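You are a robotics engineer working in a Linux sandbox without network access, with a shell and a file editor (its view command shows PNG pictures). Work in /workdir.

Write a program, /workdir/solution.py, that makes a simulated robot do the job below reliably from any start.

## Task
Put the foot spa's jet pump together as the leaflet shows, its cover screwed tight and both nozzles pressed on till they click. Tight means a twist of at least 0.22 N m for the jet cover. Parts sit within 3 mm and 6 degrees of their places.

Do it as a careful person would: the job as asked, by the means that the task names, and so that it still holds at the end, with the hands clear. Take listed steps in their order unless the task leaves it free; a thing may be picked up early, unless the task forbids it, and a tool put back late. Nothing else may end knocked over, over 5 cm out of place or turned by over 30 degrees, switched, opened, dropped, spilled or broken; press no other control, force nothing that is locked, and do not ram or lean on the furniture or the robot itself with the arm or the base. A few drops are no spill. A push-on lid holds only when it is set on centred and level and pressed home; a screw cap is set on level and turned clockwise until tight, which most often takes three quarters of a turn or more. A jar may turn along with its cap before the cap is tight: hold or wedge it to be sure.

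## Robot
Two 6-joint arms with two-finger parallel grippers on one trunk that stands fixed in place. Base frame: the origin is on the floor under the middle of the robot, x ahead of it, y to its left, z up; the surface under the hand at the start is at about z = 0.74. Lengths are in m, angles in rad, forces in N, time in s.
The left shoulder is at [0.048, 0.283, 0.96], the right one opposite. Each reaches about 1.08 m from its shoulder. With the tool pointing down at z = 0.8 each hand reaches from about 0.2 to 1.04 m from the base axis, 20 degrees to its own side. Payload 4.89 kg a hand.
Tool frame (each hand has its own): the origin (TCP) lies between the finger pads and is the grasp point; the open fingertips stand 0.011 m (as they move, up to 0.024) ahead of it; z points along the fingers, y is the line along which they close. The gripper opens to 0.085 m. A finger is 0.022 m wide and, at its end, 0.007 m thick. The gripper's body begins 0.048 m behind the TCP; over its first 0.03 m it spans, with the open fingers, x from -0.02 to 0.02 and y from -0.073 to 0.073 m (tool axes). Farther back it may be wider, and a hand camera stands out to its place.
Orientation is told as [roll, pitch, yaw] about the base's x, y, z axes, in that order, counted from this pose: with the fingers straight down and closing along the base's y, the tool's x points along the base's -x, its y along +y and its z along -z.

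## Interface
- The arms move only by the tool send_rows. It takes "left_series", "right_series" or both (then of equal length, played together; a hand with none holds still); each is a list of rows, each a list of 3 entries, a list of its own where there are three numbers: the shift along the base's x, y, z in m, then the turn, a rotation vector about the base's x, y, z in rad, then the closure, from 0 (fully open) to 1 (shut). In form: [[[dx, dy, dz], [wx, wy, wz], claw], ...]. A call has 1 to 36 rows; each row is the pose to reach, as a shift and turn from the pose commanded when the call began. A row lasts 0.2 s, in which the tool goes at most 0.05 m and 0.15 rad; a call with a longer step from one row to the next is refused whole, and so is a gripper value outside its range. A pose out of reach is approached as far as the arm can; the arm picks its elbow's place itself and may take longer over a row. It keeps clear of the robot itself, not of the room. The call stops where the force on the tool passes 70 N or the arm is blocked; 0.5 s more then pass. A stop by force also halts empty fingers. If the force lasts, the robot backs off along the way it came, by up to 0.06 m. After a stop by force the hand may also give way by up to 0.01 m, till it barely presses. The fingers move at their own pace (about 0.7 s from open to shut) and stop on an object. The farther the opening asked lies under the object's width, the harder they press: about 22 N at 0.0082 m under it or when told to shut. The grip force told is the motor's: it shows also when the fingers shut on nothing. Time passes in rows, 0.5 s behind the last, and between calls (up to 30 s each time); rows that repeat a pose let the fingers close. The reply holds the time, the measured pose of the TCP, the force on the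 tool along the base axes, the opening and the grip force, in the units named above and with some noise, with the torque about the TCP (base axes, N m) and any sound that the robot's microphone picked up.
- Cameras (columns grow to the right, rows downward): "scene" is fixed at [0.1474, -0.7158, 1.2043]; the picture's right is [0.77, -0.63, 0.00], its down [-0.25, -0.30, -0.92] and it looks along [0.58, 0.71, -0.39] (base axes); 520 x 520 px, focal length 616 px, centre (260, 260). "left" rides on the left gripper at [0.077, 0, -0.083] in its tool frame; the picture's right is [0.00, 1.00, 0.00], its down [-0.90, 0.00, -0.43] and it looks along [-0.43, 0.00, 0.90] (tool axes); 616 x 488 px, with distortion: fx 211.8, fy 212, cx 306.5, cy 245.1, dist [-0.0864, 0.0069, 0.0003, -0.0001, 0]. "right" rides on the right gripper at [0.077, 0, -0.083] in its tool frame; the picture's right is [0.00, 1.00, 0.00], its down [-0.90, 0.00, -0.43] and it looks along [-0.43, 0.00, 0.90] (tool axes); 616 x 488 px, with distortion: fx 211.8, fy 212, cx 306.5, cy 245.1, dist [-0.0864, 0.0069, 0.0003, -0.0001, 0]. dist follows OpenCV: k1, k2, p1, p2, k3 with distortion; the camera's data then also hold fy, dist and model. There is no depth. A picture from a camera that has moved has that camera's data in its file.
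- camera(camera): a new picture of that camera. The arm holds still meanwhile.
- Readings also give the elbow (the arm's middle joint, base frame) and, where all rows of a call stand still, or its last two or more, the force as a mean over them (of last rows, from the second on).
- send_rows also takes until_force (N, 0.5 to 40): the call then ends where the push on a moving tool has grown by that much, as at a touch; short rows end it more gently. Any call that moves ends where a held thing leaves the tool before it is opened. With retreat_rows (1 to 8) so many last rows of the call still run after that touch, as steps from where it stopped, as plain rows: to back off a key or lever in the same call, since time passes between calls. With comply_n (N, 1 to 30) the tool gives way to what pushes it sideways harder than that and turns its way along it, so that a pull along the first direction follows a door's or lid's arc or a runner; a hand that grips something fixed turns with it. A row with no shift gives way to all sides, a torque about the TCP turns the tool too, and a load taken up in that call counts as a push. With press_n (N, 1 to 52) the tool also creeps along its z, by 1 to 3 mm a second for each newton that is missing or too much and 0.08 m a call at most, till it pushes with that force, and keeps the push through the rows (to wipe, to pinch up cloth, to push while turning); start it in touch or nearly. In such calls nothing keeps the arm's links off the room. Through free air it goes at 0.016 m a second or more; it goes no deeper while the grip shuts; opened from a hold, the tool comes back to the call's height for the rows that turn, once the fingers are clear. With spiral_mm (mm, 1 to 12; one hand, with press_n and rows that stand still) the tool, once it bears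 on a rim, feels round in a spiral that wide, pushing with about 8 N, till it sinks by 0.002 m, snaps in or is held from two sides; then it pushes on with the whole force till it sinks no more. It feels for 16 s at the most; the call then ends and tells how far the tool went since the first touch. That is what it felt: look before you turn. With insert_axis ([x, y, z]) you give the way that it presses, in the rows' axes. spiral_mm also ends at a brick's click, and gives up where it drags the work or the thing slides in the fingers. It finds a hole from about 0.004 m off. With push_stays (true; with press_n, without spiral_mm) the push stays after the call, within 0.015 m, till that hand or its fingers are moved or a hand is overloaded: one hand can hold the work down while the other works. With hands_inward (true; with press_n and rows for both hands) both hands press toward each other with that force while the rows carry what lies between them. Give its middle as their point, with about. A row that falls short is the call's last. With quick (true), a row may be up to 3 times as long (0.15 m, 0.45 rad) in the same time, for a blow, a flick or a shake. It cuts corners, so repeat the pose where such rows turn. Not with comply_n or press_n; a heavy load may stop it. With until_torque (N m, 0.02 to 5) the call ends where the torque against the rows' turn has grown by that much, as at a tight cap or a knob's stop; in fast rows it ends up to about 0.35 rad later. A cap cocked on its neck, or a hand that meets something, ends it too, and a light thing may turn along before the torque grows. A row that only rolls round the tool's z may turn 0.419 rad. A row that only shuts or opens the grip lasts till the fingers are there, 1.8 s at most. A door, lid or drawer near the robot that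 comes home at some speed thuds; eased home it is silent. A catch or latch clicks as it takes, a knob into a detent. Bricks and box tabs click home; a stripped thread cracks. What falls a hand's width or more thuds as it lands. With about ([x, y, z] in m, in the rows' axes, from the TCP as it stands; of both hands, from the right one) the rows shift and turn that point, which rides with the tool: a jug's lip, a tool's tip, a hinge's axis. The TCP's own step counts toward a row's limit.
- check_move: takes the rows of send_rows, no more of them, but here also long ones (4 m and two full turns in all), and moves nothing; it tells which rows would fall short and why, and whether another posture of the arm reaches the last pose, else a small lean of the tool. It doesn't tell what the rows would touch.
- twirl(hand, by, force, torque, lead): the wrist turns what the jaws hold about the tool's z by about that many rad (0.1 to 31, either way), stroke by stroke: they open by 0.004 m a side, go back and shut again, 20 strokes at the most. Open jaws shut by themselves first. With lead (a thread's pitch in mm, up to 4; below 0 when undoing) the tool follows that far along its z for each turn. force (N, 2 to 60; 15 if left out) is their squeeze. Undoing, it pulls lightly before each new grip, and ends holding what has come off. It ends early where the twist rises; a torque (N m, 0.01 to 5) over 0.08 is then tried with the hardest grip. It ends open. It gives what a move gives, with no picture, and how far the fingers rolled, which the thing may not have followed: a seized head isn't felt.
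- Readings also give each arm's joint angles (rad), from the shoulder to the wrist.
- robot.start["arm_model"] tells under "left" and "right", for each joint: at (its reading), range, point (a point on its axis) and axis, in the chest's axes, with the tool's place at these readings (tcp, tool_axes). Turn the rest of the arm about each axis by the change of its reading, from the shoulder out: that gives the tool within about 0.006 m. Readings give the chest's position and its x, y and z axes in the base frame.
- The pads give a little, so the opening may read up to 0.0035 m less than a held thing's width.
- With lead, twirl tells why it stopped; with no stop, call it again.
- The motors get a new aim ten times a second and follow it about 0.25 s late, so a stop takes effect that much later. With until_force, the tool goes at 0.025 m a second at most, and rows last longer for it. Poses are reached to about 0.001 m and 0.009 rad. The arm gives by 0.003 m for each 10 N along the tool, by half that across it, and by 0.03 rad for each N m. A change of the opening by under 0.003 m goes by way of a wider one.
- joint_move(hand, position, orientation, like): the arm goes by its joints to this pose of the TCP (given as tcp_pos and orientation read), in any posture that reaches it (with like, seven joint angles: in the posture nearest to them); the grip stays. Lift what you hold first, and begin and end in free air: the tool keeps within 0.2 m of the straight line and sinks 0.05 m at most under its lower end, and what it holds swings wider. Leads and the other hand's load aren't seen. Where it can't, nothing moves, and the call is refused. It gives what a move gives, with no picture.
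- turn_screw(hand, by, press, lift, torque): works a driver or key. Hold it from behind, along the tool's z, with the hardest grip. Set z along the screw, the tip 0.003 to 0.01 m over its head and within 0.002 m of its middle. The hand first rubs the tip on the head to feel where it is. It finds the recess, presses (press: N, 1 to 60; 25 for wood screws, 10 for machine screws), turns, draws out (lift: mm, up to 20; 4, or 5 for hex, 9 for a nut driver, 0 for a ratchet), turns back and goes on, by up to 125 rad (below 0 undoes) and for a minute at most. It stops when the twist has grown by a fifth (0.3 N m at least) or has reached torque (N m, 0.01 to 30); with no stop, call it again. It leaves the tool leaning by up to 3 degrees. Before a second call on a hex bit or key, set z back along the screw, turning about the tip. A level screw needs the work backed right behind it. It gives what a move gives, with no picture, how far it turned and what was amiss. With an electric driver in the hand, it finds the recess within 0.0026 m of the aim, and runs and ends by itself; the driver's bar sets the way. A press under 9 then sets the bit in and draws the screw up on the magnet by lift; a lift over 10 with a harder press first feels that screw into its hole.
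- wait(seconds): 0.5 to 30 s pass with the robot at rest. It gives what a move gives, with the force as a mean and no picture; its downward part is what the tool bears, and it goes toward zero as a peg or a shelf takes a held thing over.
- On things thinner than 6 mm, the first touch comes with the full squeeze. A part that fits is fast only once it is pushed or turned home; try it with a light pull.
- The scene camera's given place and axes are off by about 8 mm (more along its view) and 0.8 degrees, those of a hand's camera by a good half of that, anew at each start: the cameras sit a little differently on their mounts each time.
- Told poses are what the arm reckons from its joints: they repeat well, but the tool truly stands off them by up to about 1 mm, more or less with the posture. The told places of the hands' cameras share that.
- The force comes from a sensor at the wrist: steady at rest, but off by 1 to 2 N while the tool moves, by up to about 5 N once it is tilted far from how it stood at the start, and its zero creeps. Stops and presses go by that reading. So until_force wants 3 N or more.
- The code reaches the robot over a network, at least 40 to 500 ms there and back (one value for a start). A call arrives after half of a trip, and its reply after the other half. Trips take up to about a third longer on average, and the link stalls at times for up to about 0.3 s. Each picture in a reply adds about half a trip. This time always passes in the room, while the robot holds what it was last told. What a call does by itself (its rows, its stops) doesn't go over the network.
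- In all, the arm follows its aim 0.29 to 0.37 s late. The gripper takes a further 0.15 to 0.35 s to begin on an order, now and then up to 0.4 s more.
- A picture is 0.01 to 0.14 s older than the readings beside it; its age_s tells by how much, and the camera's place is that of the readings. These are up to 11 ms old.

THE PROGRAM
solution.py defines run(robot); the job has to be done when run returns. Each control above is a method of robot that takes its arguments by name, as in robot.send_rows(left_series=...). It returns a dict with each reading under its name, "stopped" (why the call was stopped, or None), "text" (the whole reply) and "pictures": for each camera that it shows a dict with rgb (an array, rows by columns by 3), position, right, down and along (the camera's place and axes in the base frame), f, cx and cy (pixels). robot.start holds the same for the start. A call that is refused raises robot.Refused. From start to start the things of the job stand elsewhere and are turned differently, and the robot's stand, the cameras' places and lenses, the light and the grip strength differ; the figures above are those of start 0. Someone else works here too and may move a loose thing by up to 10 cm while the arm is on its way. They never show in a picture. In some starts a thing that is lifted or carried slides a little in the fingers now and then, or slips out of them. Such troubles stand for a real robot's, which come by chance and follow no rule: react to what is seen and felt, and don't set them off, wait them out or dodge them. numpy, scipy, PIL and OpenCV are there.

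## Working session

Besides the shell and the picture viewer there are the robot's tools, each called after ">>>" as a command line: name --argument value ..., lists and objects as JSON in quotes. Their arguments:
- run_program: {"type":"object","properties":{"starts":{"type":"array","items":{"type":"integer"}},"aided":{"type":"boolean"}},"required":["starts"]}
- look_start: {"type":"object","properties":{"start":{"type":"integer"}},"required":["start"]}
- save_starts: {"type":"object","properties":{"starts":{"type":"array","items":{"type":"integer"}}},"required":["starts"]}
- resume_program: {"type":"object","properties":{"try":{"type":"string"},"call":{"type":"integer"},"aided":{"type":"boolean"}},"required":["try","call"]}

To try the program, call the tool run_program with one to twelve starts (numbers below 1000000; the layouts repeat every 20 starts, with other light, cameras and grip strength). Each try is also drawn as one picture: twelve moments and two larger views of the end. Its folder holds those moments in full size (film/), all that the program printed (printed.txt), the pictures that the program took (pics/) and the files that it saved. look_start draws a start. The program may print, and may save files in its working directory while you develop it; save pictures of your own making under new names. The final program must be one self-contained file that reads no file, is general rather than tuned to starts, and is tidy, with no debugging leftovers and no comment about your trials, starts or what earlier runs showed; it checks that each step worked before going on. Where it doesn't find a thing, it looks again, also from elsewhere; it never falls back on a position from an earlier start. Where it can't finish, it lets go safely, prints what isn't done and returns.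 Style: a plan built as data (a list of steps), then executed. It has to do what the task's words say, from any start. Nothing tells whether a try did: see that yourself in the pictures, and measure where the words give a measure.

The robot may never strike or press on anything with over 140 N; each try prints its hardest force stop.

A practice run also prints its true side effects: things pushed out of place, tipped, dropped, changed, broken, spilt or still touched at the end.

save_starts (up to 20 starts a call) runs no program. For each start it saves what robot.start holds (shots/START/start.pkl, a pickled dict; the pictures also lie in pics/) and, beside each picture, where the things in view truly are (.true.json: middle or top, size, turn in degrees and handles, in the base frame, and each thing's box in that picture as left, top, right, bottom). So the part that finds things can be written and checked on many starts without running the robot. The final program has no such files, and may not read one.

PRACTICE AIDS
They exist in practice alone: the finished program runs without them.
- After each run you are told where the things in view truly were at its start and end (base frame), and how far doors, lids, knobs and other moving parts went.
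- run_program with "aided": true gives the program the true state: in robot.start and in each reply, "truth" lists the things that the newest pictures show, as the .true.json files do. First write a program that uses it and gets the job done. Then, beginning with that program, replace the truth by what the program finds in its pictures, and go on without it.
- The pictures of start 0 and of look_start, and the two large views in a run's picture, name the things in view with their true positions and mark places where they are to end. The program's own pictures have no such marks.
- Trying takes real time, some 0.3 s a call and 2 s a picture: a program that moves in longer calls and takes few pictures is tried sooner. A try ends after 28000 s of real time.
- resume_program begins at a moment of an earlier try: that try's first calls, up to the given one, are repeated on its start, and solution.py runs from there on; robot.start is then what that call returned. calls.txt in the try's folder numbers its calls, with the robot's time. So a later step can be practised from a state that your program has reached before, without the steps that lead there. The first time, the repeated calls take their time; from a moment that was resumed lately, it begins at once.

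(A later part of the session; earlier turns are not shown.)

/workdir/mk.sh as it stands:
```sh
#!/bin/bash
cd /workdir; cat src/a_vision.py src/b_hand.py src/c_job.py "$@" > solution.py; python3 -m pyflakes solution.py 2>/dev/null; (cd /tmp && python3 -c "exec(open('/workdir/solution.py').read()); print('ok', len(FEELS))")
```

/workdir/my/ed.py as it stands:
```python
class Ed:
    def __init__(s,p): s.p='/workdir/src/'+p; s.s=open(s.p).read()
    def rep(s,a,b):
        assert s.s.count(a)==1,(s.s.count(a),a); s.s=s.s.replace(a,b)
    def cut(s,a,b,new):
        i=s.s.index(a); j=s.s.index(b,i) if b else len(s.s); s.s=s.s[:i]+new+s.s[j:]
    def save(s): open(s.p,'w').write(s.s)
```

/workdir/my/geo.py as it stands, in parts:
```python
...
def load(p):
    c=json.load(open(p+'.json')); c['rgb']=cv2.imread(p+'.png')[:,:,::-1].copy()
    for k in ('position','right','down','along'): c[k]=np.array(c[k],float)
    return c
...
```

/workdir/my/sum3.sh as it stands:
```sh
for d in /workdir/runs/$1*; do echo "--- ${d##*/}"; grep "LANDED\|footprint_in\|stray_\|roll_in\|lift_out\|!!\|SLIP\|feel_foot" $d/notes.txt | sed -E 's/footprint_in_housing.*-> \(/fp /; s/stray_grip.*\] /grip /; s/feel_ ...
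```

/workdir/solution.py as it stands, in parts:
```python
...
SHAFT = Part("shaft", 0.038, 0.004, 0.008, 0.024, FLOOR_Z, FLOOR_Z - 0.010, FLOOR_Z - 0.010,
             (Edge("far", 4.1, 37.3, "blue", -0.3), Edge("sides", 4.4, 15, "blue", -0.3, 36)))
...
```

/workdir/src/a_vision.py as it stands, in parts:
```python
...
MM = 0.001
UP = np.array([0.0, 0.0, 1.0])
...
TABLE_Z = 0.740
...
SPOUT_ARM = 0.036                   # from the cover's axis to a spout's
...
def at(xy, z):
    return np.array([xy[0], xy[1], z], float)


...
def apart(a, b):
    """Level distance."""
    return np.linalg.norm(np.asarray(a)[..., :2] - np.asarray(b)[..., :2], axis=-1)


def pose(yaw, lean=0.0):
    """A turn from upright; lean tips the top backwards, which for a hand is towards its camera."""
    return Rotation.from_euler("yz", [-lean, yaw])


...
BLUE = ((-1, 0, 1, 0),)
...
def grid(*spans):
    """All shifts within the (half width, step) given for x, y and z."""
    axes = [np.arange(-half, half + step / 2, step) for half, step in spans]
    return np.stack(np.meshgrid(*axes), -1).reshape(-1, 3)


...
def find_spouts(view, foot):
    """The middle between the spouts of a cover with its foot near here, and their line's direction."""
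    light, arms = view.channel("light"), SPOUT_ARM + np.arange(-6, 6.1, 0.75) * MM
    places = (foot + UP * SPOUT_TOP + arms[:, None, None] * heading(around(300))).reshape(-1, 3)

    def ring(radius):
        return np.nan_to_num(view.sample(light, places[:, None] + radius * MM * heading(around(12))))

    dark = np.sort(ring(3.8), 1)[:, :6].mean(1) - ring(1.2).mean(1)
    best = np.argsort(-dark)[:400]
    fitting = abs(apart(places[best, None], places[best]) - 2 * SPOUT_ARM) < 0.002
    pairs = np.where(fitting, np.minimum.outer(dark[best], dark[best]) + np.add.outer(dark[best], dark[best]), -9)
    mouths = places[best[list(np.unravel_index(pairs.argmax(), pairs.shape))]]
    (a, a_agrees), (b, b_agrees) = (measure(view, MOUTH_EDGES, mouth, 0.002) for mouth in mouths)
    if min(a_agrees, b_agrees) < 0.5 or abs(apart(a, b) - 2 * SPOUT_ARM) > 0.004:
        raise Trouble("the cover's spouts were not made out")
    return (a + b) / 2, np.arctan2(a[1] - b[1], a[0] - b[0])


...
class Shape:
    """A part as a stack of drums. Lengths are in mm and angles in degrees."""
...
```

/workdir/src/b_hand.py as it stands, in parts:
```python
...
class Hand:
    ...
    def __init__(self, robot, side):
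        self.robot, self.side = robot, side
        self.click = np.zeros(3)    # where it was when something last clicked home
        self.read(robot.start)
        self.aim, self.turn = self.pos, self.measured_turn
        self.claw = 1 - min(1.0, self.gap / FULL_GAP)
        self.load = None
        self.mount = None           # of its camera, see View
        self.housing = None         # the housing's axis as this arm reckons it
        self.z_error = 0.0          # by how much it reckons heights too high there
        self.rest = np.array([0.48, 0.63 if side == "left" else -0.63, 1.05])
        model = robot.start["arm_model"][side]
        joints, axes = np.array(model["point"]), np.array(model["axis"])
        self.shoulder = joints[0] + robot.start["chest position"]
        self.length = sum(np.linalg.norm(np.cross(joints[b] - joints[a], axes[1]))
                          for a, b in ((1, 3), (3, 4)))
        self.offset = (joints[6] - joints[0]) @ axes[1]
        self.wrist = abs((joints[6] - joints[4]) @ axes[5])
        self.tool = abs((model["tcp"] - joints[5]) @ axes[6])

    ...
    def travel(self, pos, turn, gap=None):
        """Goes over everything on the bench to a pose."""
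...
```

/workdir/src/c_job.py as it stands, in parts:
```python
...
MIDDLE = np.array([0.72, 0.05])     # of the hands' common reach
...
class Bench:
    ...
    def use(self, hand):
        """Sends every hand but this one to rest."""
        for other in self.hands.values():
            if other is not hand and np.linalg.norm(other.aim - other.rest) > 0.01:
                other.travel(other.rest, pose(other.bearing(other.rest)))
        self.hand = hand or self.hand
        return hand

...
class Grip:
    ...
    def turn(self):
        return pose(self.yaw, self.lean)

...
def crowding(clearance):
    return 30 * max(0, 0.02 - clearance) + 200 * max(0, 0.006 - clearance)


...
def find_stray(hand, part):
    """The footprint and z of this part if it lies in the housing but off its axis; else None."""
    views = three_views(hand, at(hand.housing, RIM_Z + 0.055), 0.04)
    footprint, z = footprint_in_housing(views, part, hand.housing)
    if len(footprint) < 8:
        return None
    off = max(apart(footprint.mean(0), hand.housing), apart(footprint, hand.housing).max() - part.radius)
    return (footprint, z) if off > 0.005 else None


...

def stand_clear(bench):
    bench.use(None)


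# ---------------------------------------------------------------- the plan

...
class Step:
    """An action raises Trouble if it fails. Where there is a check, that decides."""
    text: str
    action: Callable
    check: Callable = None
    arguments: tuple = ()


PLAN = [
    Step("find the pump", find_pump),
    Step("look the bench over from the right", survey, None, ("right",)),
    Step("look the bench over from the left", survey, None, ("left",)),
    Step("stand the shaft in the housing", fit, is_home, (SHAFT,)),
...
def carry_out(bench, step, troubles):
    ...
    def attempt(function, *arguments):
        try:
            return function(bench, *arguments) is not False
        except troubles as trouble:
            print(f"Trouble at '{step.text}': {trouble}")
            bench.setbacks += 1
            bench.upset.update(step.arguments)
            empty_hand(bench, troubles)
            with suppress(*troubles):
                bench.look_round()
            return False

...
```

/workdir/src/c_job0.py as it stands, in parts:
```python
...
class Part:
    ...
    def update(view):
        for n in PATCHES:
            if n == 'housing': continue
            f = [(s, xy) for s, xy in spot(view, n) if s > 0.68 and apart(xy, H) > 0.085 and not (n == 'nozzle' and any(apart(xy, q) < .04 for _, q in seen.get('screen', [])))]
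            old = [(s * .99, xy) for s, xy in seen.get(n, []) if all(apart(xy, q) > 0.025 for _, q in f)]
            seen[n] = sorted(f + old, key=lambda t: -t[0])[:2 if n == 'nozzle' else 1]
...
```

>>> run_program --starts '[1,2,3,5,6,7,8,10]' --aided true

```text
start 1: the program ran to its end; ended at 761 s after 364 calls; force stops 0; side effects: none; picture: runs/023_start1/film.png
truly, at the start (base frame, m): ceramic shaft middle [0.546, 0.113, 0.765], turned -98.0 degrees; thrust bush middle [0.607, 0.38, 0.744], turned 48.0 degrees; impeller middle [0.784, 0.25, 0.751], turned -108.0 degrees; hair screen middle [0.659, -0.134, 0.748], turned -138.0 degrees; jet cover middle [0.695, -0.304, 0.754], turned 173.0 degrees; jet nozzle middle [0.529, -0.254, 0.749], turned -89.0 degrees; jet nozzle middle [0.749, -0.095, 0.749], turned -107.0 degrees; drying block middle [0.546, 0.113, 0.749], turned -98.0 degrees
truly, at the end (base frame, m): ceramic shaft middle [0.657, 0.06, 0.818], turned -92.0 degrees; impeller middle [0.657, 0.06, 0.829], turned 74.0 degrees; hair screen middle [0.658, 0.06, 0.85], turned 170.0 degrees; jet cover middle [0.695, -0.304, 0.754], turned 173.0 degrees; jet nozzle middle [0.749, -0.095, 0.749], turned -107.0 degrees; drying block middle [0.546, 0.113, 0.749], turned -98.0 degrees; leaflet middle [0.969, 0.04, 0.873], turned -93.0 degrees
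Trouble at 'stand the shaft in the housing': drop
Trouble at 'slide the thrust bush onto the shaft': drop
Trouble at 'slide the impeller onto the shaft': drop
Trouble at 'lay the hair screen on its ledge': drop
The jet pump is assembled.

start 2: the program ran to its end; ended at 1177 s after 583 calls; force stops 1, the hardest at 70 N; side effects: none; picture: runs/023_start2/film.png
truly, at the start (base frame, m): ceramic shaft middle [0.775, 0.241, 0.765], turned -74.0 degrees; thrust bush middle [0.894, 0.065, 0.744], turned 30.0 degrees; impeller middle [0.607, 0.105, 0.751], turned 168.0 degrees; hair screen middle [0.64, -0.012, 0.748], turned 5.0 degrees; jet cover middle [0.856, -0.073, 0.754], turned 43.0 degrees; jet nozzle middle [0.733, -0.084, 0.749], turned 26.0 degrees; jet nozzle middle [0.792, -0.215, 0.749], turned 108.0 degrees; drying block middle [0.775, 0.241, 0.749], turned -74.0 degrees
truly, at the end (base frame, m): impeller middle [0.758, 0.061, 0.829], turned -81.0 degrees; hair screen middle [0.758, 0.06, 0.85], turned 63.0 degrees; jet cover middle [0.856, -0.073, 0.754], turned 43.0 degrees; jet nozzle middle [0.733, -0.084, 0.749], turned 26.0 degrees; jet nozzle middle [0.792, -0.215, 0.749], turned 108.0 degrees; drying block middle [0.775, 0.241, 0.749], turned -74.0 degrees; leaflet middle [1.081, 0.06, 0.873], turned -90.0 degrees
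Trouble at 'stand the shaft in the housing': drop
Trouble at 'slide the thrust bush onto the shaft': drop
Trouble at 'slide the impeller onto the shaft': drop
Trouble at 'lay the hair screen on its ledge': drop
Trouble at 'lay the hair screen on its ledge': the screen was not found
The jet pump is assembled.

start 3: the program ran to its end; ended at 1104 s after 509 calls; force stops 0; side effects: none; picture: runs/023_start3/film.png
truly, at the start (base frame, m): ceramic shaft middle [0.58, 0.239, 0.765], turned -124.0 degrees; thrust bush middle [0.602, 0.019, 0.744], turned 91.0 degrees; impeller middle [0.712, -0.014, 0.751], turned 170.0 degrees; hair screen middle [0.806, 0.277, 0.748], turned 132.0 degrees; jet cover middle [0.669, -0.122, 0.754], turned 73.0 degrees; jet nozzle middle [0.835, 0.105, 0.749], turned 56.0 degrees; jet nozzle middle [0.766, -0.122, 0.749], turned 73.0 degrees; drying block middle [0.58, 0.239, 0.749], turned -124.0 degrees
truly, at the end (base frame, m): ceramic shaft middle [0.571, 0.108, 0.759], turned -81.0 degrees; impeller middle [0.696, 0.106, 0.829], turned 49.0 degrees; hair screen middle [0.806, 0.277, 0.748], turned 132.0 degrees; jet cover middle [0.669, -0.122, 0.754], turned 73.0 degrees; jet nozzle middle [0.835, 0.105, 0.749], turned 56.0 degrees; jet nozzle middle [0.766, -0.122, 0.749], turned 73.0 degrees; pleated filter middle [0.652, -0.895, 0.751], turned -90.0 degrees
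Trouble at 'stand the shaft in the housing': drop
Trouble at 'slide the thrust bush onto the shaft': drop
Trouble at 'slide the thrust bush onto the shaft': the left arm did not get where it was sent (stopped in row 3 (left hand): the held thing left the tool; the commanded pose is now the measured one)
Trouble at 'slide the thrust bush onto the shaft': the bush was not found
Trouble at 'slide the impeller onto the shaft': drop
Giving up: the impeller has fallen into the housing and does not come out
Not done: slide the impeller onto the shaft; lay the hair screen on its ledge

start 5: the program ran to its end; ended at 967 s after 439 calls; force stops 0; side effects: none; picture: runs/023_start5/film.png
truly, at the start (base frame, m): ceramic shaft middle [0.666, 0.135, 0.765], turned -92.0 degrees; thrust bush middle [0.657, 0.203, 0.744], turned 137.0 degrees; impeller middle [0.823, 0.209, 0.751], turned -131.0 degrees; hair screen middle [0.81, -0.044, 0.748], turned -80.0 degrees; jet cover middle [0.761, -0.349, 0.754], turned 52.0 degrees; jet nozzle middle [0.815, -0.21, 0.749], turned 25.0 degrees; jet nozzle middle [0.57, -0.22, 0.749], turned 158.0 degrees; drying block middle [0.666, 0.135, 0.749], turned -92.0 degrees
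truly, at the end (base frame, m): ceramic shaft middle [0.707, -0.039, 0.818], turned -23.0 degrees; thrust bush middle [0.707, -0.04, 0.813], turned -125.0 degrees; impeller middle [0.707, -0.039, 0.829], turned 88.0 degrees; hair screen middle [0.706, -0.041, 0.85], turned 85.0 degrees; jet cover middle [0.761, -0.349, 0.754], turned 52.0 degrees; jet nozzle middle [0.815, -0.21, 0.749], turned 25.0 degrees; jet nozzle middle [0.57, -0.22, 0.749], turned 158.0 degrees; drying block middle [0.666, 0.135, 0.749], turned -92.0 degrees; leaflet middle [1.0, -0.095, 0.873], turned -81.0 degrees
Trouble at 'stand the shaft in the housing': drop
Trouble at 'slide the thrust bush onto the shaft': drop
Trouble at 'slide the impeller onto the shaft': drop
Trouble at 'slide the impeller onto the shaft': the fingers did not close on the part
Trouble at 'lay the hair screen on its ledge': drop
The jet pump is assembled.

start 6: the program ran to its end; ended at 1468 s after 660 calls; force stops 0; side effects: none; picture: runs/023_start6/film.png
truly, at the start (base frame, m): ceramic shaft middle [0.558, 0.139, 0.765], turned -86.0 degrees; thrust bush middle [0.65, 0.392, 0.744], turned 87.0 degrees; impeller middle [0.804, 0.295, 0.751], turned -127.0 degrees; hair screen middle [0.752, -0.119, 0.748], turned 132.0 degrees; jet cover middle [0.797, 0.023, 0.754], turned -53.0 degrees; jet nozzle middle [0.612, -0.018, 0.749], turned 73.0 degrees; jet nozzle middle [0.69, -0.303, 0.749], turned 97.0 degrees; drying block middle [0.558, 0.139, 0.749], turned -86.0 degrees
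truly, at the end (base frame, m): ceramic shaft middle [0.639, 0.261, 0.759], turned 141.0 degrees; thrust bush middle [0.661, 0.131, 0.815], turned 147.0 degrees; impeller middle [0.654, 0.104, 0.825], turned -33.0 degrees; hair screen middle [0.752, -0.119, 0.748], turned 132.0 degrees; jet cover middle [0.797, 0.023, 0.754], turned -53.0 degrees; jet nozzle middle [0.612, -0.018, 0.749], turned 73.0 degrees; jet nozzle middle [0.69, -0.303, 0.749], turned 97.0 degrees; pleated filter middle [0.602, -0.895, 0.751], turned -90.0 degrees; fan duct middle [0.732, -0.885, 0.781], turned -90.0 degrees
Trouble at 'stand the shaft in the housing': drop
Trouble at 'slide the thrust bush onto the shaft': drop
Trouble at 'slide the thrust bush onto the shaft': the bush was not found
Trouble at 'slide the impeller onto the shaft': drop
Trouble at 'slide the impeller onto the shaft': the impeller was not found
Trouble at 'slide the impeller onto the shaft': the impeller was not found
Giving up: the impeller has fallen into the housing and does not come out
Not done: slide the impeller onto the shaft; lay the hair screen on its ledge

start 7: the program ran to its end; ended at 1323 s after 521 calls; force stops 0; side effects: none; picture: runs/023_start7/film.png
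truly, at the start (base frame, m): ceramic shaft middle [0.737, 0.265, 0.765], turned -55.0 degrees; thrust bush middle [0.793, 0.082, 0.744], turned -6.0 degrees; impeller middle [0.498, 0.276, 0.751], turned 9.0 degrees; hair screen middle [0.549, 0.075, 0.748], turned 148.0 degrees; jet cover middle [0.706, -0.05, 0.754], turned -32.0 degrees; jet nozzle middle [0.815, -0.046, 0.749], turned -25.0 degrees; jet nozzle middle [0.582, -0.269, 0.749], turned 111.0 degrees; drying block middle [0.737, 0.265, 0.749], turned -55.0 degrees; leaflet middle [0.981, 0.16, 0.873], turned -90.0 degrees
truly, at the end (base frame, m): ceramic shaft middle [0.637, 0.321, 0.759], turned -4.0 degrees; hair screen middle [0.658, 0.16, 0.85], turned -143.0 degrees; jet cover middle [0.706, -0.05, 0.754], turned -32.0 degrees; jet nozzle middle [0.815, -0.046, 0.749], turned -25.0 degrees; jet nozzle middle [0.582, -0.269, 0.749], turned 111.0 degrees; drying block middle [0.737, 0.265, 0.749], turned -55.0 degrees; leaflet middle [0.981, 0.16, 0.873], turned -90.0 degrees; pleated filter middle [0.602, -0.845, 0.751], turned -90.0 degrees; fan duct middle [0.732, -0.835, 0.781], turned -90.0 degrees
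Trouble at 'stand the shaft in the housing': drop
Trouble at 'slide the thrust bush onto the shaft': drop
Trouble at 'slide the thrust bush onto the shaft': the bush was not found
Trouble at 'slide the impeller onto the shaft': drop
Trouble at 'lay the hair screen on its ledge': drop
The jet pump is assembled.

start 8: the program ran to its end; ended at 1035 s after 447 calls; force stops 0; side effects: none; picture: runs/023_start8/film.png
truly, at the start (base frame, m): ceramic shaft middle [0.798, 0.068, 0.765], turned -108.0 degrees; thrust bush middle [0.703, 0.107, 0.744], turned -7.0 degrees; impeller middle [0.706, 0.235, 0.751], turned -141.0 degrees; hair screen middle [0.816, -0.357, 0.748], turned 84.0 degrees; jet cover middle [0.82, -0.211, 0.754], turned 0.0 degrees; jet nozzle middle [0.593, 0.013, 0.749], turned -120.0 degrees; jet nozzle middle [0.587, -0.176, 0.749], turned -38.0 degrees; drying block middle [0.798, 0.068, 0.749], turned -108.0 degrees
truly, at the end (base frame, m): ceramic shaft middle [0.707, -0.04, 0.818], turned -28.0 degrees; impeller middle [0.707, -0.041, 0.829], turned 87.0 degrees; hair screen middle [0.707, -0.04, 0.85], turned 41.0 degrees; jet cover middle [0.82, -0.211, 0.754], turned 0.0 degrees; jet nozzle middle [0.593, 0.013, 0.749], turned -120.0 degrees; jet nozzle middle [0.587, -0.176, 0.749], turned -38.0 degrees; drying block middle [0.798, 0.068, 0.749], turned -108.0 degrees; leaflet middle [1.019, -0.033, 0.873], turned -89.0 degrees
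Trouble at 'stand the shaft in the housing': drop
Trouble at 'slide the thrust bush onto the shaft': drop
Trouble at 'slide the impeller onto the shaft': drop
Trouble at 'lay the hair screen on its ledge': drop
The jet pump is assembled.

start 10: the program ran to its end; ended at 1220 s after 520 calls; force stops 0; side effects: none; picture: runs/023_start10/film.png
truly, at the start (base frame, m): ceramic shaft middle [0.695, 0.174, 0.765], turned -62.0 degrees; thrust bush middle [0.737, 0.314, 0.744], turned 98.0 degrees; impeller middle [0.787, 0.259, 0.751], turned -93.0 degrees; hair screen middle [0.846, 0.064, 0.748], turned 54.0 degrees; jet cover middle [0.594, -0.276, 0.754], turned -153.0 degrees; jet nozzle middle [0.837, -0.264, 0.749], turned 173.0 degrees; jet nozzle middle [0.849, -0.073, 0.749], turned -123.0 degrees; drying block middle [0.695, 0.174, 0.749], turned -62.0 degrees
truly, at the end (base frame, m): hair screen middle [0.708, 0.06, 0.85], turned 45.0 degrees; jet cover middle [0.594, -0.276, 0.754], turned -153.0 degrees; jet nozzle middle [0.837, -0.264, 0.749], turned 173.0 degrees; jet nozzle middle [0.849, -0.073, 0.749], turned -123.0 degrees; drying block middle [0.695, 0.174, 0.749], turned -62.0 degrees; leaflet middle [1.028, 0.038, 0.873], turned -88.0 degrees
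Trouble at 'stand the shaft in the housing': drop
Trouble at 'slide the thrust bush onto the shaft': drop
Trouble at 'slide the impeller onto the shaft': drop
Trouble at 'slide the impeller onto the shaft': it slipped out of the fingers
Trouble at 'slide the impeller onto the shaft': it slipped out of the fingers
Trouble at 'lay the hair screen on its ledge': drop
The jet pump is assembled.
```

```bash
cd /workdir && bash my/sum3.sh 023 520 | grep -v "^$" | grep -v "^ shaft" | sed 's/ 0\.8/ .8/g; s/arr//g; s/, 3)//g'; grep -B6 -A3 "70 N\|force" runs/023_start2/notes.txt | cut -c1-220 | head -30
```

```text
--- 023_start1
 bush ([16 5 4] (153 180));bush .8088 ;fp (130 .815) ;grip 0.3055 0.027 .809) ;out;fp [] .813) ;bush .8087 ;fp [(0.6639 0.0635 0) (0.6654 0.0635 0) (0.6639 0.065 0) (0.6654 0.065 0)] .817) ;
 impeller ([-0 -0 20] (75 180));impeller .8179 ;fp (928 .837) ;
 screen ([10 -19 47] (-118 0));screen .8328 ;screen .8314 ;screen .8455 ;screen .8451 ;screen .8453 ;out;screen .8409 ;
--- 023_start10
 bush ([-1 21 4] (-129 180));bush .809 ;fp (139 .817) ;grip -1.505 0.0265 .809) ;out;fp [] .813) ;bush .8092 ;fp (19 .817) ;
 impeller ([-22 2 25] (84 90));impeller .837 ;fp (231 .841) ;grip -1.636 0.0285 .847) ;out;fp [] .813) ;SLIP impeller dt 8.4 way [-0.0496 -0.0406 0.1395] to pump 0.2217 shift [-0.0494 -0.0403 0];!! set_aside (. left) it slipped out of the fingers;impeller None ;fp [] .813) ;SLIP impeller dt 3.5 way [-0.0001 -0.0001 0.1422] to pump 0.2608 shift [0 0 0.1275];impeller None ;fp [] .813) ;impeller .8183 ;fp (849 .825) ;
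 screen ([-6 -26 47] (-75 0));screen .8309 ;screen .8312 ;screen .8466 ;screen .846 ;screen .8458 ;out;screen .8412 ;
--- 023_start2
 bush ([-3 20 4] (-38 180));bush .8088 ;fp (141 .817) ;grip -1.484 0.0266 .809) ;out;fp [] .813) ;bush .809 ;fp [(0.7487 0.0616 0) (0.7637 0.0646 0) (0.7652 0.0661 0)] .817) ;
 impeller ([-22 5 25] (-98 94));impeller None ;fp (305 .841) ;grip -1.353 0.0309 .847) ;out;fp [] .813) ;impeller .8178 ;fp (855 .827) ;
 screen ([2 4 45] (78 16));screen .8457 ;screen .8454 ;screen .8455 ;screen .8458 ;screen .8459 ;out;screen .8457 ;screen .8453 ;screen .8453 ;screen .845 ;screen .8455 ;out;screen .8407 ;
--- 023_start3
 bush ([-17 -18 4] (93 0));bush .8082 ;fp (121 .817) ;grip 1.181 0.0275 .847) ;!! roll;!! fish_out (. bush) the left arm did not get where it was sent (stopped in row 3 (left hand): the held thing left the tool; the commanded pose is now the measured one);bush .8088 ;fp (120 .819) ;grip 0.7872 0.0271 .809) ;out;fp [] .813) ;bush .8089 ;fp (18 .819) ;grip -0.3901 0.0182 .809) ;out;fp (131 .817) ;grip -1.568 0.026 .809) ;out;fp [] .813) ;bush .8089 ;fp (137 .817) ;
 impeller ([-11 -4 20] (50 9));impeller .8184 ;fp (784 .821) ;grip -1.568 0.0545 .847) ;out;fp (794 .821) ;grip -0.7828 0.0547 .847) ;out;fp (771 .821) ;grip 0.788 0.0568 .847) ;out;fp (774 .823) ;grip -1.437 0.0547 .847) ;out;fp (772 .823) ;grip 1.181 0.0565 .847) ;out;fp (769 .823) ;grip -1.568 0.0545 .847) ;out;fp (780 .823) ;grip -0.7828 0.0536 .847) ;out;fp (792 .821) ;grip 0.9189 0.0569 .847) ;out;!! fish_out (. impeller) the impeller ha
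--- 023_start5
 bush ([15 2 4] (172 180));bush .8088 ;fp (120 .819) ;grip 0.2057 0.0268 .809) ;out;fp [] .825) ;bush .809 ;fp (18 .819) ;
 impeller ([-23 -5 25] (-78 90));impeller .8373 ;fp (272 .841) ;grip -1.365 0.0289 .847) ;out;fp [] .813) ;!! take (. impeller (impeller [0.54 -0.04] 1)) the fingers did not close on the part;impeller None ;fp [] .813) ;impeller .8179 ;fp (853 .827) ;
 screen ([18 11 47] (82 0));screen .8322 ;screen .8454 ;screen .8455 ;screen .8448 ;screen .8409 ;
--- 023_start6
 bush ([-13 15 4] (-38 180));bush .8089 ;fp (144 .815) ;grip -0.8023 0.0272 .809) ;out;fp [] .813) ;bush .8089 ;fp (10 .817) ;grip -0.9332 0.0131 .809) ;out;fp (138 .817) ;bush .809 ;fp (137 .817) ;
 impeller ([-4 7 21] (163 119));impeller .8357 ;fp (501 .815) ;grip -0.6714 0.0361 .809) ;out;fp [] .813) ;impeller None ;fp (781 .813) ;impeller None ;fp (808 .813) ;impeller None ;fp (838 .815) ;grip 1.161 0.0574 .847) ;out;fp (845 .813) ;grip -1.588 0.0562 .847) ;out;fp (844 .815) ;grip -0.0169 0.0562 .847) ;out;fp (841 .813) ;grip .8994 0.057 .847) ;out;fp (830 .815) ;grip -1.588 0.0562 .847) ;out;fp (834 .813) ;grip 1.161 0.0574 0
--- 023_start7
 bush ([1 16 4] (75 0));bush .8089 ;fp (126 .817) ;grip -1.513 0.0264 .809) ;out;fp [] .821) ;bush .8089 ;fp (12 .819) ;grip -0.7276 0.0134 .809) ;out;fp (134 .817) ;bush .8089 ;fp (138 .817) ;
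 impeller ([10 0 25] (88 90));impeller .8252 ;fp (346 .837) ;grip 1.236 0.0337 .847) ;out;fp [] .813) ;impeller .8181 ;fp (852 .825) ;
 screen ([26 12 47] (-135 0));screen .8318 ;screen .8316 ;screen .8307 ;screen .8298 ;screen .847 ;out;screen .8411 ;
--- 023_start8
 bush ([1 22 4] (14 180));bush .8086 ;fp (141 .817) ;grip -1.627 0.0263 .809) ;out;fp [] .823) ;bush .809 ;fp (7 .819) ;
 impeller ([20 6 25] (-79 90));impeller .8373 ;fp (240 .839) ;grip -1.365 0.0283 .847) ;out;fp [] .813) ;impeller .8178 ;fp (846 .827) ;
 screen ([-5 -2 45] (41 16));screen .8458 ;screen .8455 ;screen .8446 ;screen .8451 ;screen .841 ;
445 set_gap (left 0.006) -> None (0.0061 0.2)
446 lower (left [0.7572 0.0596 0.8634] 6) -> True ([0.7579 0.0588 0.8873] [0.1 -0.2 0.8] None)
447 set_gap (left 0.0141) -> None (0.0139 0.1)
448 feel_foot (. screen 0) -> 0.8459 
450 set_gap (left 0.085) -> None (0.0853 0)
451 lower (left [0.7572 0.0596 0.881]) -> False ([0.7586 0.0589 0.8808] [0.2 -0.3 -0.3] None)
452   >> (stops so far: 1, the hardest at 70 N stopped in row 1 (left hand): the force on the tool passed its limit at 70 N (the readings are from after the stop); the commanded pose is now the measured one)
452 set_gap (left 0) -> None (0 31.9)
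452 pinch (left screen [0.7572 0.0596 0.8459] 0.1) -> None 
453   >> (stops so far: 1, the hardest at 70 N)
453 set_gap (left 0.008) -> None (0.0081 0.1)
454   >> (stops so far: 1, the hardest at 70 N)
454 lift_out (. screen) -> None 
455   >> (stops so far: 1, the hardest at 70 N)
456   >> (stops so far: 1, the hardest at 70 N)
458   >> (stops so far: 1, the hardest at 70 N)
460   >> (stops so far: 1, the hardest at 70 N)
462   >> (stops so far: 1, the hardest at 70 N)
463   >> (stops so far: 1, the hardest at 70 N)
465   >> (stops so far: 1, the hardest at 70 N)
467   >> (stops so far: 1, the hardest at 70 N)
469   >> (stops so far: 1, the hardest at 70 N)
471   >> (stops so far: 1, the hardest at 70 N)
473   >> (stops so far: 1, the hardest at 70 N)
474   >> (stops so far: 1, the hardest at 70 N)
476   >> (stops so far: 1, the hardest at 70 N)
477 best_grip (. . ()) -> (right 2.553 0 0) 
478   >> (stops so far: 1, the hardest at 70 N)
479   >> (stops so far: 1, the hardest at 70 N)
481   >> (stops so far: 1, the hardest at 70 N)
```

```bash
cd /workdir && python3 - <<'E'
import sys; sys.path.insert(0,'my')
from ed import Ed
e=Ed('c_job.py')
e.rep('''    if len(footprint) < 8:
        return None''','''    if len(footprint) < (15 if part is SHAFT else 50):      # the shaft hides most of a bush that is on it
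        return None''')
e.s=e.s.replace("bench.upset.update(step.arguments)","bench.upset |= step.parts")
e.rep('''    arguments: tuple = ()

''','''    arguments: tuple = ()

    @property
    def parts(self):
        return {each for each in self.arguments if isinstance(each, Part)}

''')
e.save()
E
./mk.sh; awk 'length>110 {print FILENAME": "FNR": "length": "$0}' src/[abc]_{vision,hand,job}.py 2>/dev/null; awk 'length>110 {print FNR": "length": "$0}' solution.py; awk 'length>100' solution.py | wc -l; wc -l solution.py
```

```text
ok 40
src/a_vision.py: 425: 114:     pairs = np.where(fitting, np.minimum.outer(dark[best], dark[best]) + np.add.outer(dark[best], dark[best]), -9)
src/a_vision.py: 494: 112:     "impeller": Shape(BLUE, 0.25, ((4, 0, 0, 1), (26, 0, 6, 0), (17, 6, 12, 0), (9, 12, 22, 0), (4, 22, 22, 1)),
src/c_job.py: 170: 114:             tips = self.foot + pose(self.yaw, self.tilt).apply(shape.hold * MM * UP) - self.turn.apply(0.005 * UP)
src/c_job.py: 324: 115:     for foot, twist in product(at(MIDDLE - [0.09, 0], TABLE_Z) + grid((0.18, 0.03), (0.45, 0.03), (0, 1)), twists):
src/c_job.py: 330: 113:         cost = crowding(free / 3) + 50 * max(0, stretch - 0.95) + 0.1 * apart(foot, hand.aim) + 0.01 * abs(twist)
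425: 114:     pairs = np.where(fitting, np.minimum.outer(dark[best], dark[best]) + np.add.outer(dark[best], dark[best]), -9)
494: 112:     "impeller": Shape(BLUE, 0.25, ((4, 0, 0, 1), (26, 0, 6, 0), (17, 6, 12, 0), (9, 12, 22, 0), (4, 22, 22, 1)),
960: 114:             tips = self.foot + pose(self.yaw, self.tilt).apply(shape.hold * MM * UP) - self.turn.apply(0.005 * UP)
1114: 115:     for foot, twist in product(at(MIDDLE - [0.09, 0], TABLE_Z) + grid((0.18, 0.03), (0.45, 0.03), (0, 1)), twists):
1120: 113:         cost = crowding(free / 3) + 50 * max(0, stretch - 0.95) + 0.1 * apart(foot, hand.aim) + 0.01 * abs(twist)
52
1537 solution.py
```

```bash
cd /workdir && python3 - <<'E'
import sys; sys.path.insert(0,'my')
from ed import Ed
e=Ed('a_vision.py')
e.cut('''    fitting = abs(apart(places[best, None]''','''    (a, a_agrees)''','''    places, dark = places[best], dark[best]
    fitting = abs(apart(places[:, None], places) - 2 * SPOUT_ARM) < 0.002
    pairs = np.where(fitting, np.minimum.outer(dark, dark) + np.add.outer(dark, dark), -9)
    mouths = places[list(np.unravel_index(pairs.argmax(), pairs.shape))]
''')
e.rep('''    "impeller": Shape(BLUE, 0.25, ((4, 0, 0, 1), (26, 0, 6, 0), (17, 6, 12, 0), (9, 12, 22, 0), (4, 22, 22, 1)),
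                      (0, 90, 135, 180), 3, 55),''','''    "impeller": Shape(BLUE, 0.25, ((4, 0, 0, 1), (26, 0, 6, 0), (17, 6, 12, 0), (9, 12, 22, 0),
                                   (4, 22, 22, 1)), (0, 90, 135, 180), 3, 55),''')
e.save()
e=Ed('c_job.py')
e.rep('''            tips = self.foot + pose(self.yaw, self.tilt).apply(shape.hold * MM * UP) - self.turn.apply(0.005 * UP)
''','''            hold = self.foot + pose(self.yaw, self.tilt).apply(shape.hold * MM * UP)
            tips = hold - self.turn.apply(0.005 * UP)
''')
e.rep('''    for foot, twist in product(at(MIDDLE - [0.09, 0], TABLE_Z) + grid((0.18, 0.03), (0.45, 0.03), (0, 1)), twists):
''','''    feet = at(MIDDLE - [0.09, 0], TABLE_Z) + grid((0.18, 0.03), (0.45, 0.03), (0, 1))
    for foot, twist in product(feet, twists):
''')
e.rep('''        cost = crowding(free / 3) + 50 * max(0, stretch - 0.95) + 0.1 * apart(foot, hand.aim) + 0.01 * abs(twist)
''','''        cost = (crowding(free / 3) + 50 * max(0, stretch - 0.95)
                + 0.1 * apart(foot, hand.aim) + 0.01 * abs(twist))
''')
e.save()
E
./mk.sh; cp solution.py my/cand1.py
```

```text
ok 40
```

>>> run_program --starts '[100,101,102,103,104,105,106,107,108,109]'

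```text
start 100: the program ran to its end; ended at 498 s after 250 calls; force stops 0; side effects: none; picture: runs/024_start100/film.png
truly, at the start (base frame, m): ceramic shaft middle [0.705, 0.116, 0.765], turned -80.0 degrees; thrust bush middle [0.683, 0.189, 0.744], turned 89.0 degrees; impeller middle [0.812, 0.211, 0.751], turned 168.0 degrees; hair screen middle [0.897, 0.035, 0.748], turned -107.0 degrees; jet cover middle [0.674, -0.395, 0.754], turned -150.0 degrees; jet nozzle middle [0.813, -0.164, 0.749], turned -127.0 degrees; jet nozzle middle [0.756, -0.108, 0.749], turned -92.0 degrees; drying block middle [0.705, 0.116, 0.749], turned -80.0 degrees
truly, at the end (base frame, m): hair screen middle [0.757, 0.01, 0.85], turned -99.0 degrees; jet cover middle [0.757, 0.01, 0.853], turned 90.0 degrees; jet nozzle middle [0.757, -0.026, 0.86], turned -49.0 degrees; jet nozzle middle [0.757, 0.046, 0.86], turned -61.0 degrees
The jet pump is assembled.

start 101: the program ran to its end; ended at 532 s after 233 calls; force stops 0; side effects: none; picture: runs/024_start101/film.png
truly, at the start (base frame, m): ceramic shaft middle [0.546, 0.113, 0.765], turned -98.0 degrees; thrust bush middle [0.607, 0.38, 0.744], turned 48.0 degrees; impeller middle [0.784, 0.25, 0.751], turned -108.0 degrees; hair screen middle [0.659, -0.134, 0.748], turned -138.0 degrees; jet cover middle [0.695, -0.304, 0.754], turned 173.0 degrees; jet nozzle middle [0.529, -0.254, 0.749], turned -89.0 degrees; jet nozzle middle [0.749, -0.095, 0.749], turned -107.0 degrees; drying block middle [0.546, 0.113, 0.749], turned -98.0 degrees
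truly, at the end (base frame, m): impeller middle [0.658, 0.059, 0.829], turned -130.0 degrees; jet cover middle [0.657, 0.06, 0.853], turned 89.0 degrees
The jet pump is assembled.

start 102: the program ran to its end; ended at 447 s after 232 calls; force stops 0; side effects: none; picture: runs/024_start102/film.png
truly, at the start (base frame, m): ceramic shaft middle [0.775, 0.241, 0.765], turned -74.0 degrees; thrust bush middle [0.894, 0.065, 0.744], turned 30.0 degrees; impeller middle [0.607, 0.105, 0.751], turned 168.0 degrees; hair screen middle [0.64, -0.012, 0.748], turned 5.0 degrees; jet cover middle [0.856, -0.073, 0.754], turned 43.0 degrees; jet nozzle middle [0.733, -0.084, 0.749], turned 26.0 degrees; jet nozzle middle [0.792, -0.215, 0.749], turned 108.0 degrees; drying block middle [0.775, 0.241, 0.749], turned -74.0 degrees
truly, at the end (base frame, m): hair screen middle [0.757, 0.06, 0.85], turned 10.0 degrees; jet cover middle [0.757, 0.06, 0.853], turned -94.0 degrees; jet nozzle middle [0.755, 0.024, 0.86], turned 102.0 degrees; jet nozzle middle [0.759, 0.096, 0.86], turned -161.0 degrees
The jet pump is assembled.

start 103: the program ran to its end; ended at 555 s after 283 calls; force stops 0; side effects: none; picture: runs/024_start103/film.png
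truly, at the start (base frame, m): ceramic shaft middle [0.58, 0.239, 0.765], turned -124.0 degrees; thrust bush middle [0.602, 0.019, 0.744], turned 91.0 degrees; impeller middle [0.712, -0.014, 0.751], turned 170.0 degrees; hair screen middle [0.806, 0.277, 0.748], turned 132.0 degrees; jet cover middle [0.669, -0.122, 0.754], turned 73.0 degrees; jet nozzle middle [0.835, 0.105, 0.749], turned 56.0 degrees; jet nozzle middle [0.766, -0.122, 0.749], turned 73.0 degrees; drying block middle [0.58, 0.239, 0.749], turned -124.0 degrees
truly, at the end (base frame, m): jet cover middle [0.707, 0.11, 0.853], turned -92.0 degrees; jet nozzle middle [0.708, 0.146, 0.86], turned -160.0 degrees; jet nozzle middle [0.706, 0.074, 0.86], turned 82.0 degrees; pleated filter middle [0.652, -0.895, 0.751], turned -90.0 degrees
Trouble at 'slide the impeller onto the shaft': it slipped out of the fingers
The jet pump is assembled.

start 104: the program ran to its end; ended at 461 s after 232 calls; force stops 0; side effects: none; picture: runs/024_start104/film.png
truly, at the start (base frame, m): ceramic shaft middle [0.792, 0.133, 0.765], turned -63.0 degrees; thrust bush middle [0.601, 0.081, 0.744], turned -151.0 degrees; impeller middle [0.618, 0.201, 0.751], turned -119.0 degrees; hair screen middle [0.728, -0.1, 0.748], turned -44.0 degrees; jet cover middle [0.749, -0.248, 0.754], turned -101.0 degrees; jet nozzle middle [0.543, -0.059, 0.749], turned 19.0 degrees; jet nozzle middle [0.52, -0.103, 0.749], turned 153.0 degrees; drying block middle [0.792, 0.133, 0.749], turned -63.0 degrees
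truly, at the end (base frame, m): impeller middle [0.707, 0.06, 0.829], turned -127.0 degrees; hair screen middle [0.707, 0.06, 0.85], turned -28.0 degrees; jet cover middle [0.707, 0.06, 0.853], turned 89.0 degrees; jet nozzle middle [0.707, 0.096, 0.86], turned 71.0 degrees; jet nozzle middle [0.707, 0.024, 0.86], turned -140.0 degrees
The jet pump is assembled.

start 105: the program ran to its end; ended at 503 s after 251 calls; force stops 0; side effects: none; picture: runs/024_start105/film.png
truly, at the start (base frame, m): ceramic shaft middle [0.666, 0.135, 0.765], turned -92.0 degrees; thrust bush middle [0.657, 0.203, 0.744], turned 137.0 degrees; impeller middle [0.823, 0.209, 0.751], turned -131.0 degrees; hair screen middle [0.81, -0.044, 0.748], turned -80.0 degrees; jet cover middle [0.761, -0.349, 0.754], turned 52.0 degrees; jet nozzle middle [0.815, -0.21, 0.749], turned 25.0 degrees; jet nozzle middle [0.57, -0.22, 0.749], turned 158.0 degrees; drying block middle [0.666, 0.135, 0.749], turned -92.0 degrees
truly, at the end (base frame, m): hair screen middle [0.708, -0.04, 0.85], turned 6.0 degrees; jet cover middle [0.707, -0.04, 0.853], turned -88.0 degrees; jet nozzle middle [0.706, -0.004, 0.86], turned 38.0 degrees
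The jet pump is assembled.

start 106: the program ran to its end; ended at 510 s after 237 calls; force stops 0; side effects: none; picture: runs/024_start106/film.png
truly, at the start (base frame, m): ceramic shaft middle [0.558, 0.139, 0.765], turned -86.0 degrees; thrust bush middle [0.65, 0.392, 0.744], turned 87.0 degrees; impeller middle [0.804, 0.295, 0.751], turned -127.0 degrees; hair screen middle [0.752, -0.119, 0.748], turned 132.0 degrees; jet cover middle [0.797, 0.023, 0.754], turned -53.0 degrees; jet nozzle middle [0.612, -0.018, 0.749], turned 73.0 degrees; jet nozzle middle [0.69, -0.303, 0.749], turned 97.0 degrees; drying block middle [0.558, 0.139, 0.749], turned -86.0 degrees
truly, at the end (base frame, m): impeller middle [0.657, 0.11, 0.829], turned -142.0 degrees; jet cover middle [0.657, 0.11, 0.853], turned -87.0 degrees; jet nozzle middle [0.655, 0.146, 0.86], turned 144.0 degrees; jet nozzle middle [0.659, 0.074, 0.86], turned -154.0 degrees; pleated filter middle [0.602, -0.895, 0.751], turned -90.0 degrees; fan duct middle [0.732, -0.885, 0.781], turned -90.0 degrees
The jet pump is assembled.

start 107: the program ran to its end; ended at 563 s after 252 calls; force stops 0; side effects: none; picture: runs/024_start107/film.png
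truly, at the start (base frame, m): ceramic shaft middle [0.737, 0.265, 0.765], turned -55.0 degrees; thrust bush middle [0.793, 0.082, 0.744], turned -6.0 degrees; impeller middle [0.498, 0.276, 0.751], turned 9.0 degrees; hair screen middle [0.549, 0.075, 0.748], turned 148.0 degrees; jet cover middle [0.706, -0.05, 0.754], turned -32.0 degrees; jet nozzle middle [0.815, -0.046, 0.749], turned -25.0 degrees; jet nozzle middle [0.582, -0.269, 0.749], turned 111.0 degrees; drying block middle [0.737, 0.265, 0.749], turned -55.0 degrees
truly, at the end (base frame, m): jet cover middle [0.657, 0.16, 0.853], turned 90.0 degrees; jet nozzle middle [0.657, 0.124, 0.86], turned -24.0 degrees; jet nozzle middle [0.657, 0.196, 0.86], turned 112.0 degrees; pleated filter middle [0.602, -0.845, 0.751], turned -90.0 degrees; fan duct middle [0.732, -0.835, 0.781], turned -90.0 degrees
The jet pump is assembled.

start 108: the program ran to its end; ended at 498 s after 231 calls; force stops 0; side effects: none; picture: runs/024_start108/film.png
truly, at the start (base frame, m): ceramic shaft middle [0.798, 0.068, 0.765], turned -108.0 degrees; thrust bush middle [0.703, 0.107, 0.744], turned -7.0 degrees; impeller middle [0.706, 0.235, 0.751], turned -141.0 degrees; hair screen middle [0.816, -0.357, 0.748], turned 84.0 degrees; jet cover middle [0.82, -0.211, 0.754], turned 0.0 degrees; jet nozzle middle [0.593, 0.013, 0.749], turned -120.0 degrees; jet nozzle middle [0.587, -0.176, 0.749], turned -38.0 degrees; drying block middle [0.798, 0.068, 0.749], turned -108.0 degrees
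truly, at the end (base frame, m): impeller middle [0.708, -0.04, 0.829], turned -167.0 degrees; jet cover middle [0.707, -0.04, 0.853], turned -95.0 degrees; jet nozzle middle [0.71, -0.004, 0.86], turned -85.0 degrees
The jet pump is assembled.

start 109: the program ran to its end; ended at 595 s after 288 calls; force stops 0; side effects: none; picture: runs/024_start109/film.png
truly, at the start (base frame, m): ceramic shaft middle [0.733, 0.288, 0.765], turned -102.0 degrees; thrust bush middle [0.701, 0.202, 0.744], turned -124.0 degrees; impeller middle [0.925, 0.252, 0.751], turned -56.0 degrees; hair screen middle [0.617, 0.055, 0.748], turned -68.0 degrees; jet cover middle [0.882, -0.038, 0.754], turned 94.0 degrees; jet nozzle middle [0.715, -0.15, 0.749], turned 179.0 degrees; jet nozzle middle [0.73, -0.04, 0.749], turned -62.0 degrees; drying block middle [0.733, 0.288, 0.749], turned -102.0 degrees
truly, at the end (base frame, m): jet cover middle [0.757, 0.11, 0.853], turned 90.0 degrees; jet nozzle middle [0.757, 0.074, 0.86], turned 56.0 degrees
Trouble at 'slide the impeller onto the shaft': it slipped out of the fingers
The jet pump is assembled.
```

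```bash
cd /workdir && ls runs/024_start101 runs/024_start101/film; python3 -c "
from PIL import Image; import glob
print(Image.open('runs/024_start101/film.png').size,[Image.open(f).size for f in sorted(glob.glob('runs/024_start101/film/*'))][-3:])"
```

```text
runs/024_start101:
calls.txt
film
film.png
pics
printed.txt
solution.py

runs/024_start101/film:
00_0s.png
01_28s.png
02_63s.png
03_89s.png
04_117s.png
05_150s.png
06_177s.png
07_225s.png
08_281s.png
09_348s.png
10_434s.png
11_532s.png
(1280, 1000) [(640, 400), (640, 400), (640, 400)]
```

View /workdir/runs/024_start101/film.png

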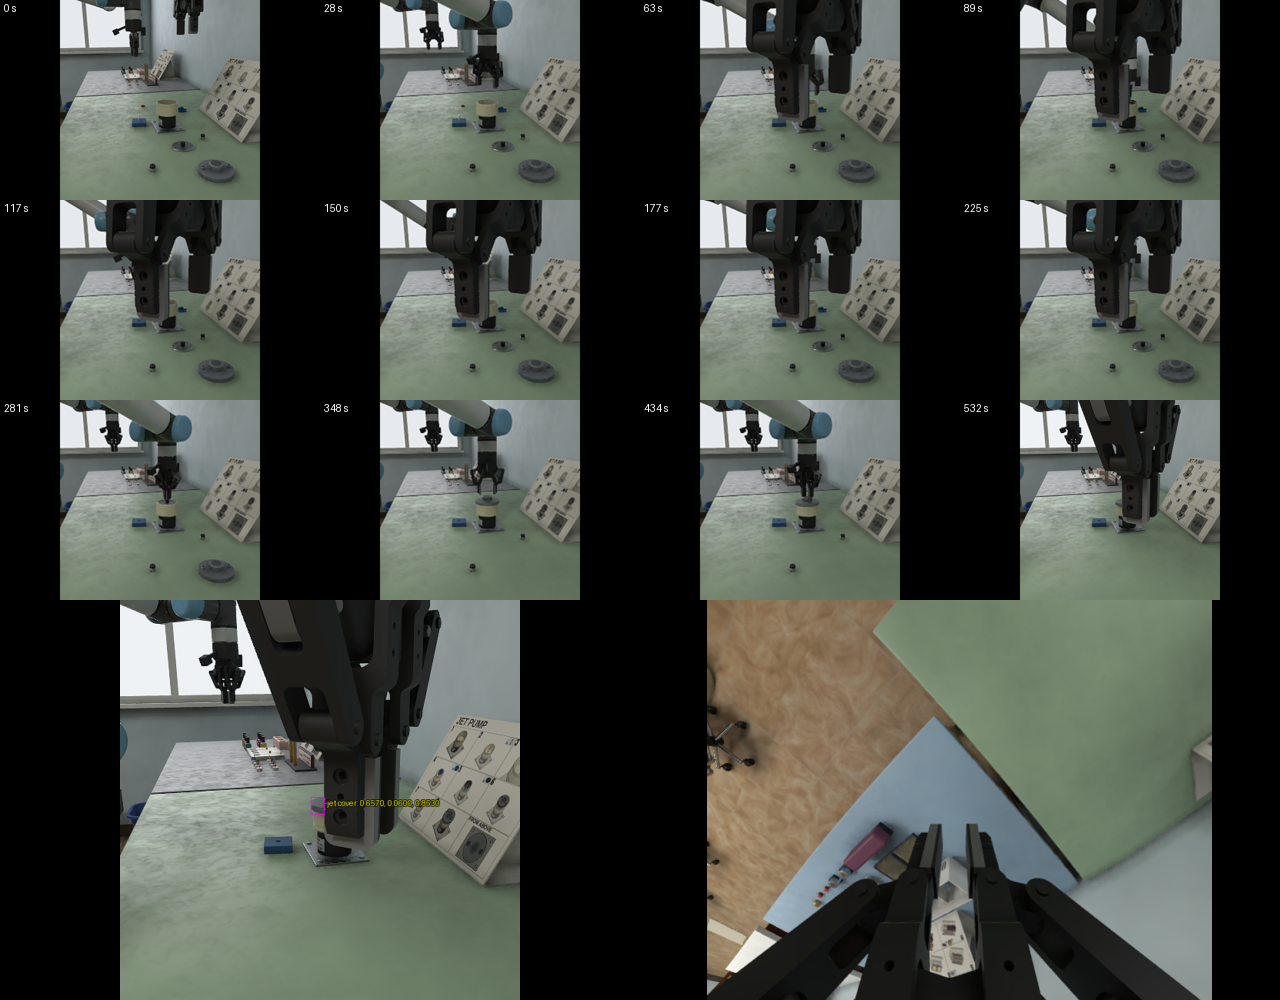

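```bash
cd /workdir && python3 -c "
import pickle,glob,numpy as np
np.set_printoptions(precision=2,suppress=True,linewidth=150)
for i in sorted(int(p.split('/')[1]) for p in glob.glob('shots/*/start.pkl')):
    d=pickle.load(open(f'shots/{i}/start.pkl','rb'));print(i,np.r_[d['left_tcp_pos'],d['right_tcp_pos']],np.r_[d['left_orientation'],d['right_orientation']].any(),np.array(d['pictures']['scene']['position']))"
```

```text
0 [ 0.57  0.24  1.13  0.55 -0.28  1.08] False [ 0.15 -0.72  1.2 ]
1 [ 0.56  0.31  1.12  0.69 -0.3   1.04] True [0.03 0.66 1.09]
2 [ 0.55  0.23  1.08  0.62 -0.28  1.06] True [ 0.42 -1.11  1.39]
3 [ 0.53  0.18  1.08  0.6  -0.2   1.12] True [ 0.04 -0.52  1.15]
4 [ 0.64  0.3   1.07  0.51 -0.24  1.11] True [0.15 1.1  1.12]
5 [ 0.54  0.15  1.12  0.55 -0.34  1.12] False [ 0.34 -0.91  1.09]
6 [ 0.56  0.31  1.13  0.54 -0.14  1.11] True [ 0.32 -1.11  1.16]
7 [ 0.65  0.3   1.09  0.53 -0.18  1.12] True [0.52 0.84 1.3 ]
8 [ 0.6   0.21  1.06  0.5  -0.24  1.09] True [0.11 0.53 1.27]
9 [ 0.53  0.29  1.04  0.54 -0.16  1.08] True [ 0.26 -0.57  1.12]
10 [ 0.64  0.24  1.08  0.53 -0.17  1.04] True [0.25 1.04 1.35]
11 [ 0.53  0.19  1.03  0.53 -0.18  1.13] True [0.4  1.   1.41]
12 [ 0.51  0.23  1.09  0.51 -0.22  1.12] True [ 0.14 -1.1   1.19]
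13 [ 0.59  0.25  1.04  0.61 -0.18  1.12] True [0.06 0.61 1.25]
14 [ 0.66  0.38  1.1   0.65 -0.18  1.03] False [0.47 0.82 1.16]
15 [ 0.5   0.25  1.1   0.57 -0.16  1.09] True [ 0.25 -0.68  1.13]
16 [ 0.64  0.26  1.09  0.65 -0.28  1.09] True [0.07 1.17 1.13]
17 [ 0.63  0.24  1.12  0.55 -0.34  1.07] False [0.22 0.98 1.43]
18 [ 0.57  0.35  1.09  0.55 -0.23  1.04] True [0.38 0.78 1.17]
19 [ 0.62  0.39  1.07  0.55 -0.11  1.11] True [-0.15 -0.74  1.31]
```

```bash
cd /workdir && python3 - <<'E'
import sys; sys.path.insert(0,'my')
from ed import Ed
e=Ed('b_hand.py')
e.rep('''        self.rest = np.array([0.48, 0.63 if side == "left" else -0.63, 1.05])
''','''        self.origin = self.pos      # where it began
        self.rest = np.array([0.48, 0.63 if side == "left" else -0.63, 1.05])   # out of the other's way
''')
e.save()
e=Ed('c_job.py')
e.rep('''def stand_clear(bench):
    bench.use(None)
''','''def stand_clear(bench):
    """Takes the hands back to where they began, the one at work first."""
    for hand in sorted(bench.hands.values(), key=lambda hand: hand is not bench.hand):
        hand.travel(hand.origin, pose(0))
''')
e.rep("self.hand = hand or self.hand","self.hand = hand")
e.save()
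E
./mk.sh; cat > my/ends.py <<'E'
import sys,glob,cv2,numpy as np
ims=[]
for d in sorted(sum([glob.glob(f'/workdir/runs/{p}*') for p in sys.argv[1:]],[])):
    im=cv2.imread(d+'/film.png')[600:,120:520].copy(); im=cv2.resize(im[70:330,70:330],(320,320),interpolation=cv2.INTER_CUBIC)
    cv2.putText(im,d.split('start')[-1],(4,16),0,.55,(0,255,255),2); ims.append(im)
ims+=[ims[0]*0]*(-len(ims)%4)
cv2.imwrite('/workdir/my/a.png',np.vstack([np.hstack(ims[i:i+4]) for i in range(0,len(ims),4)]))
E
```

```text
ok 40
```

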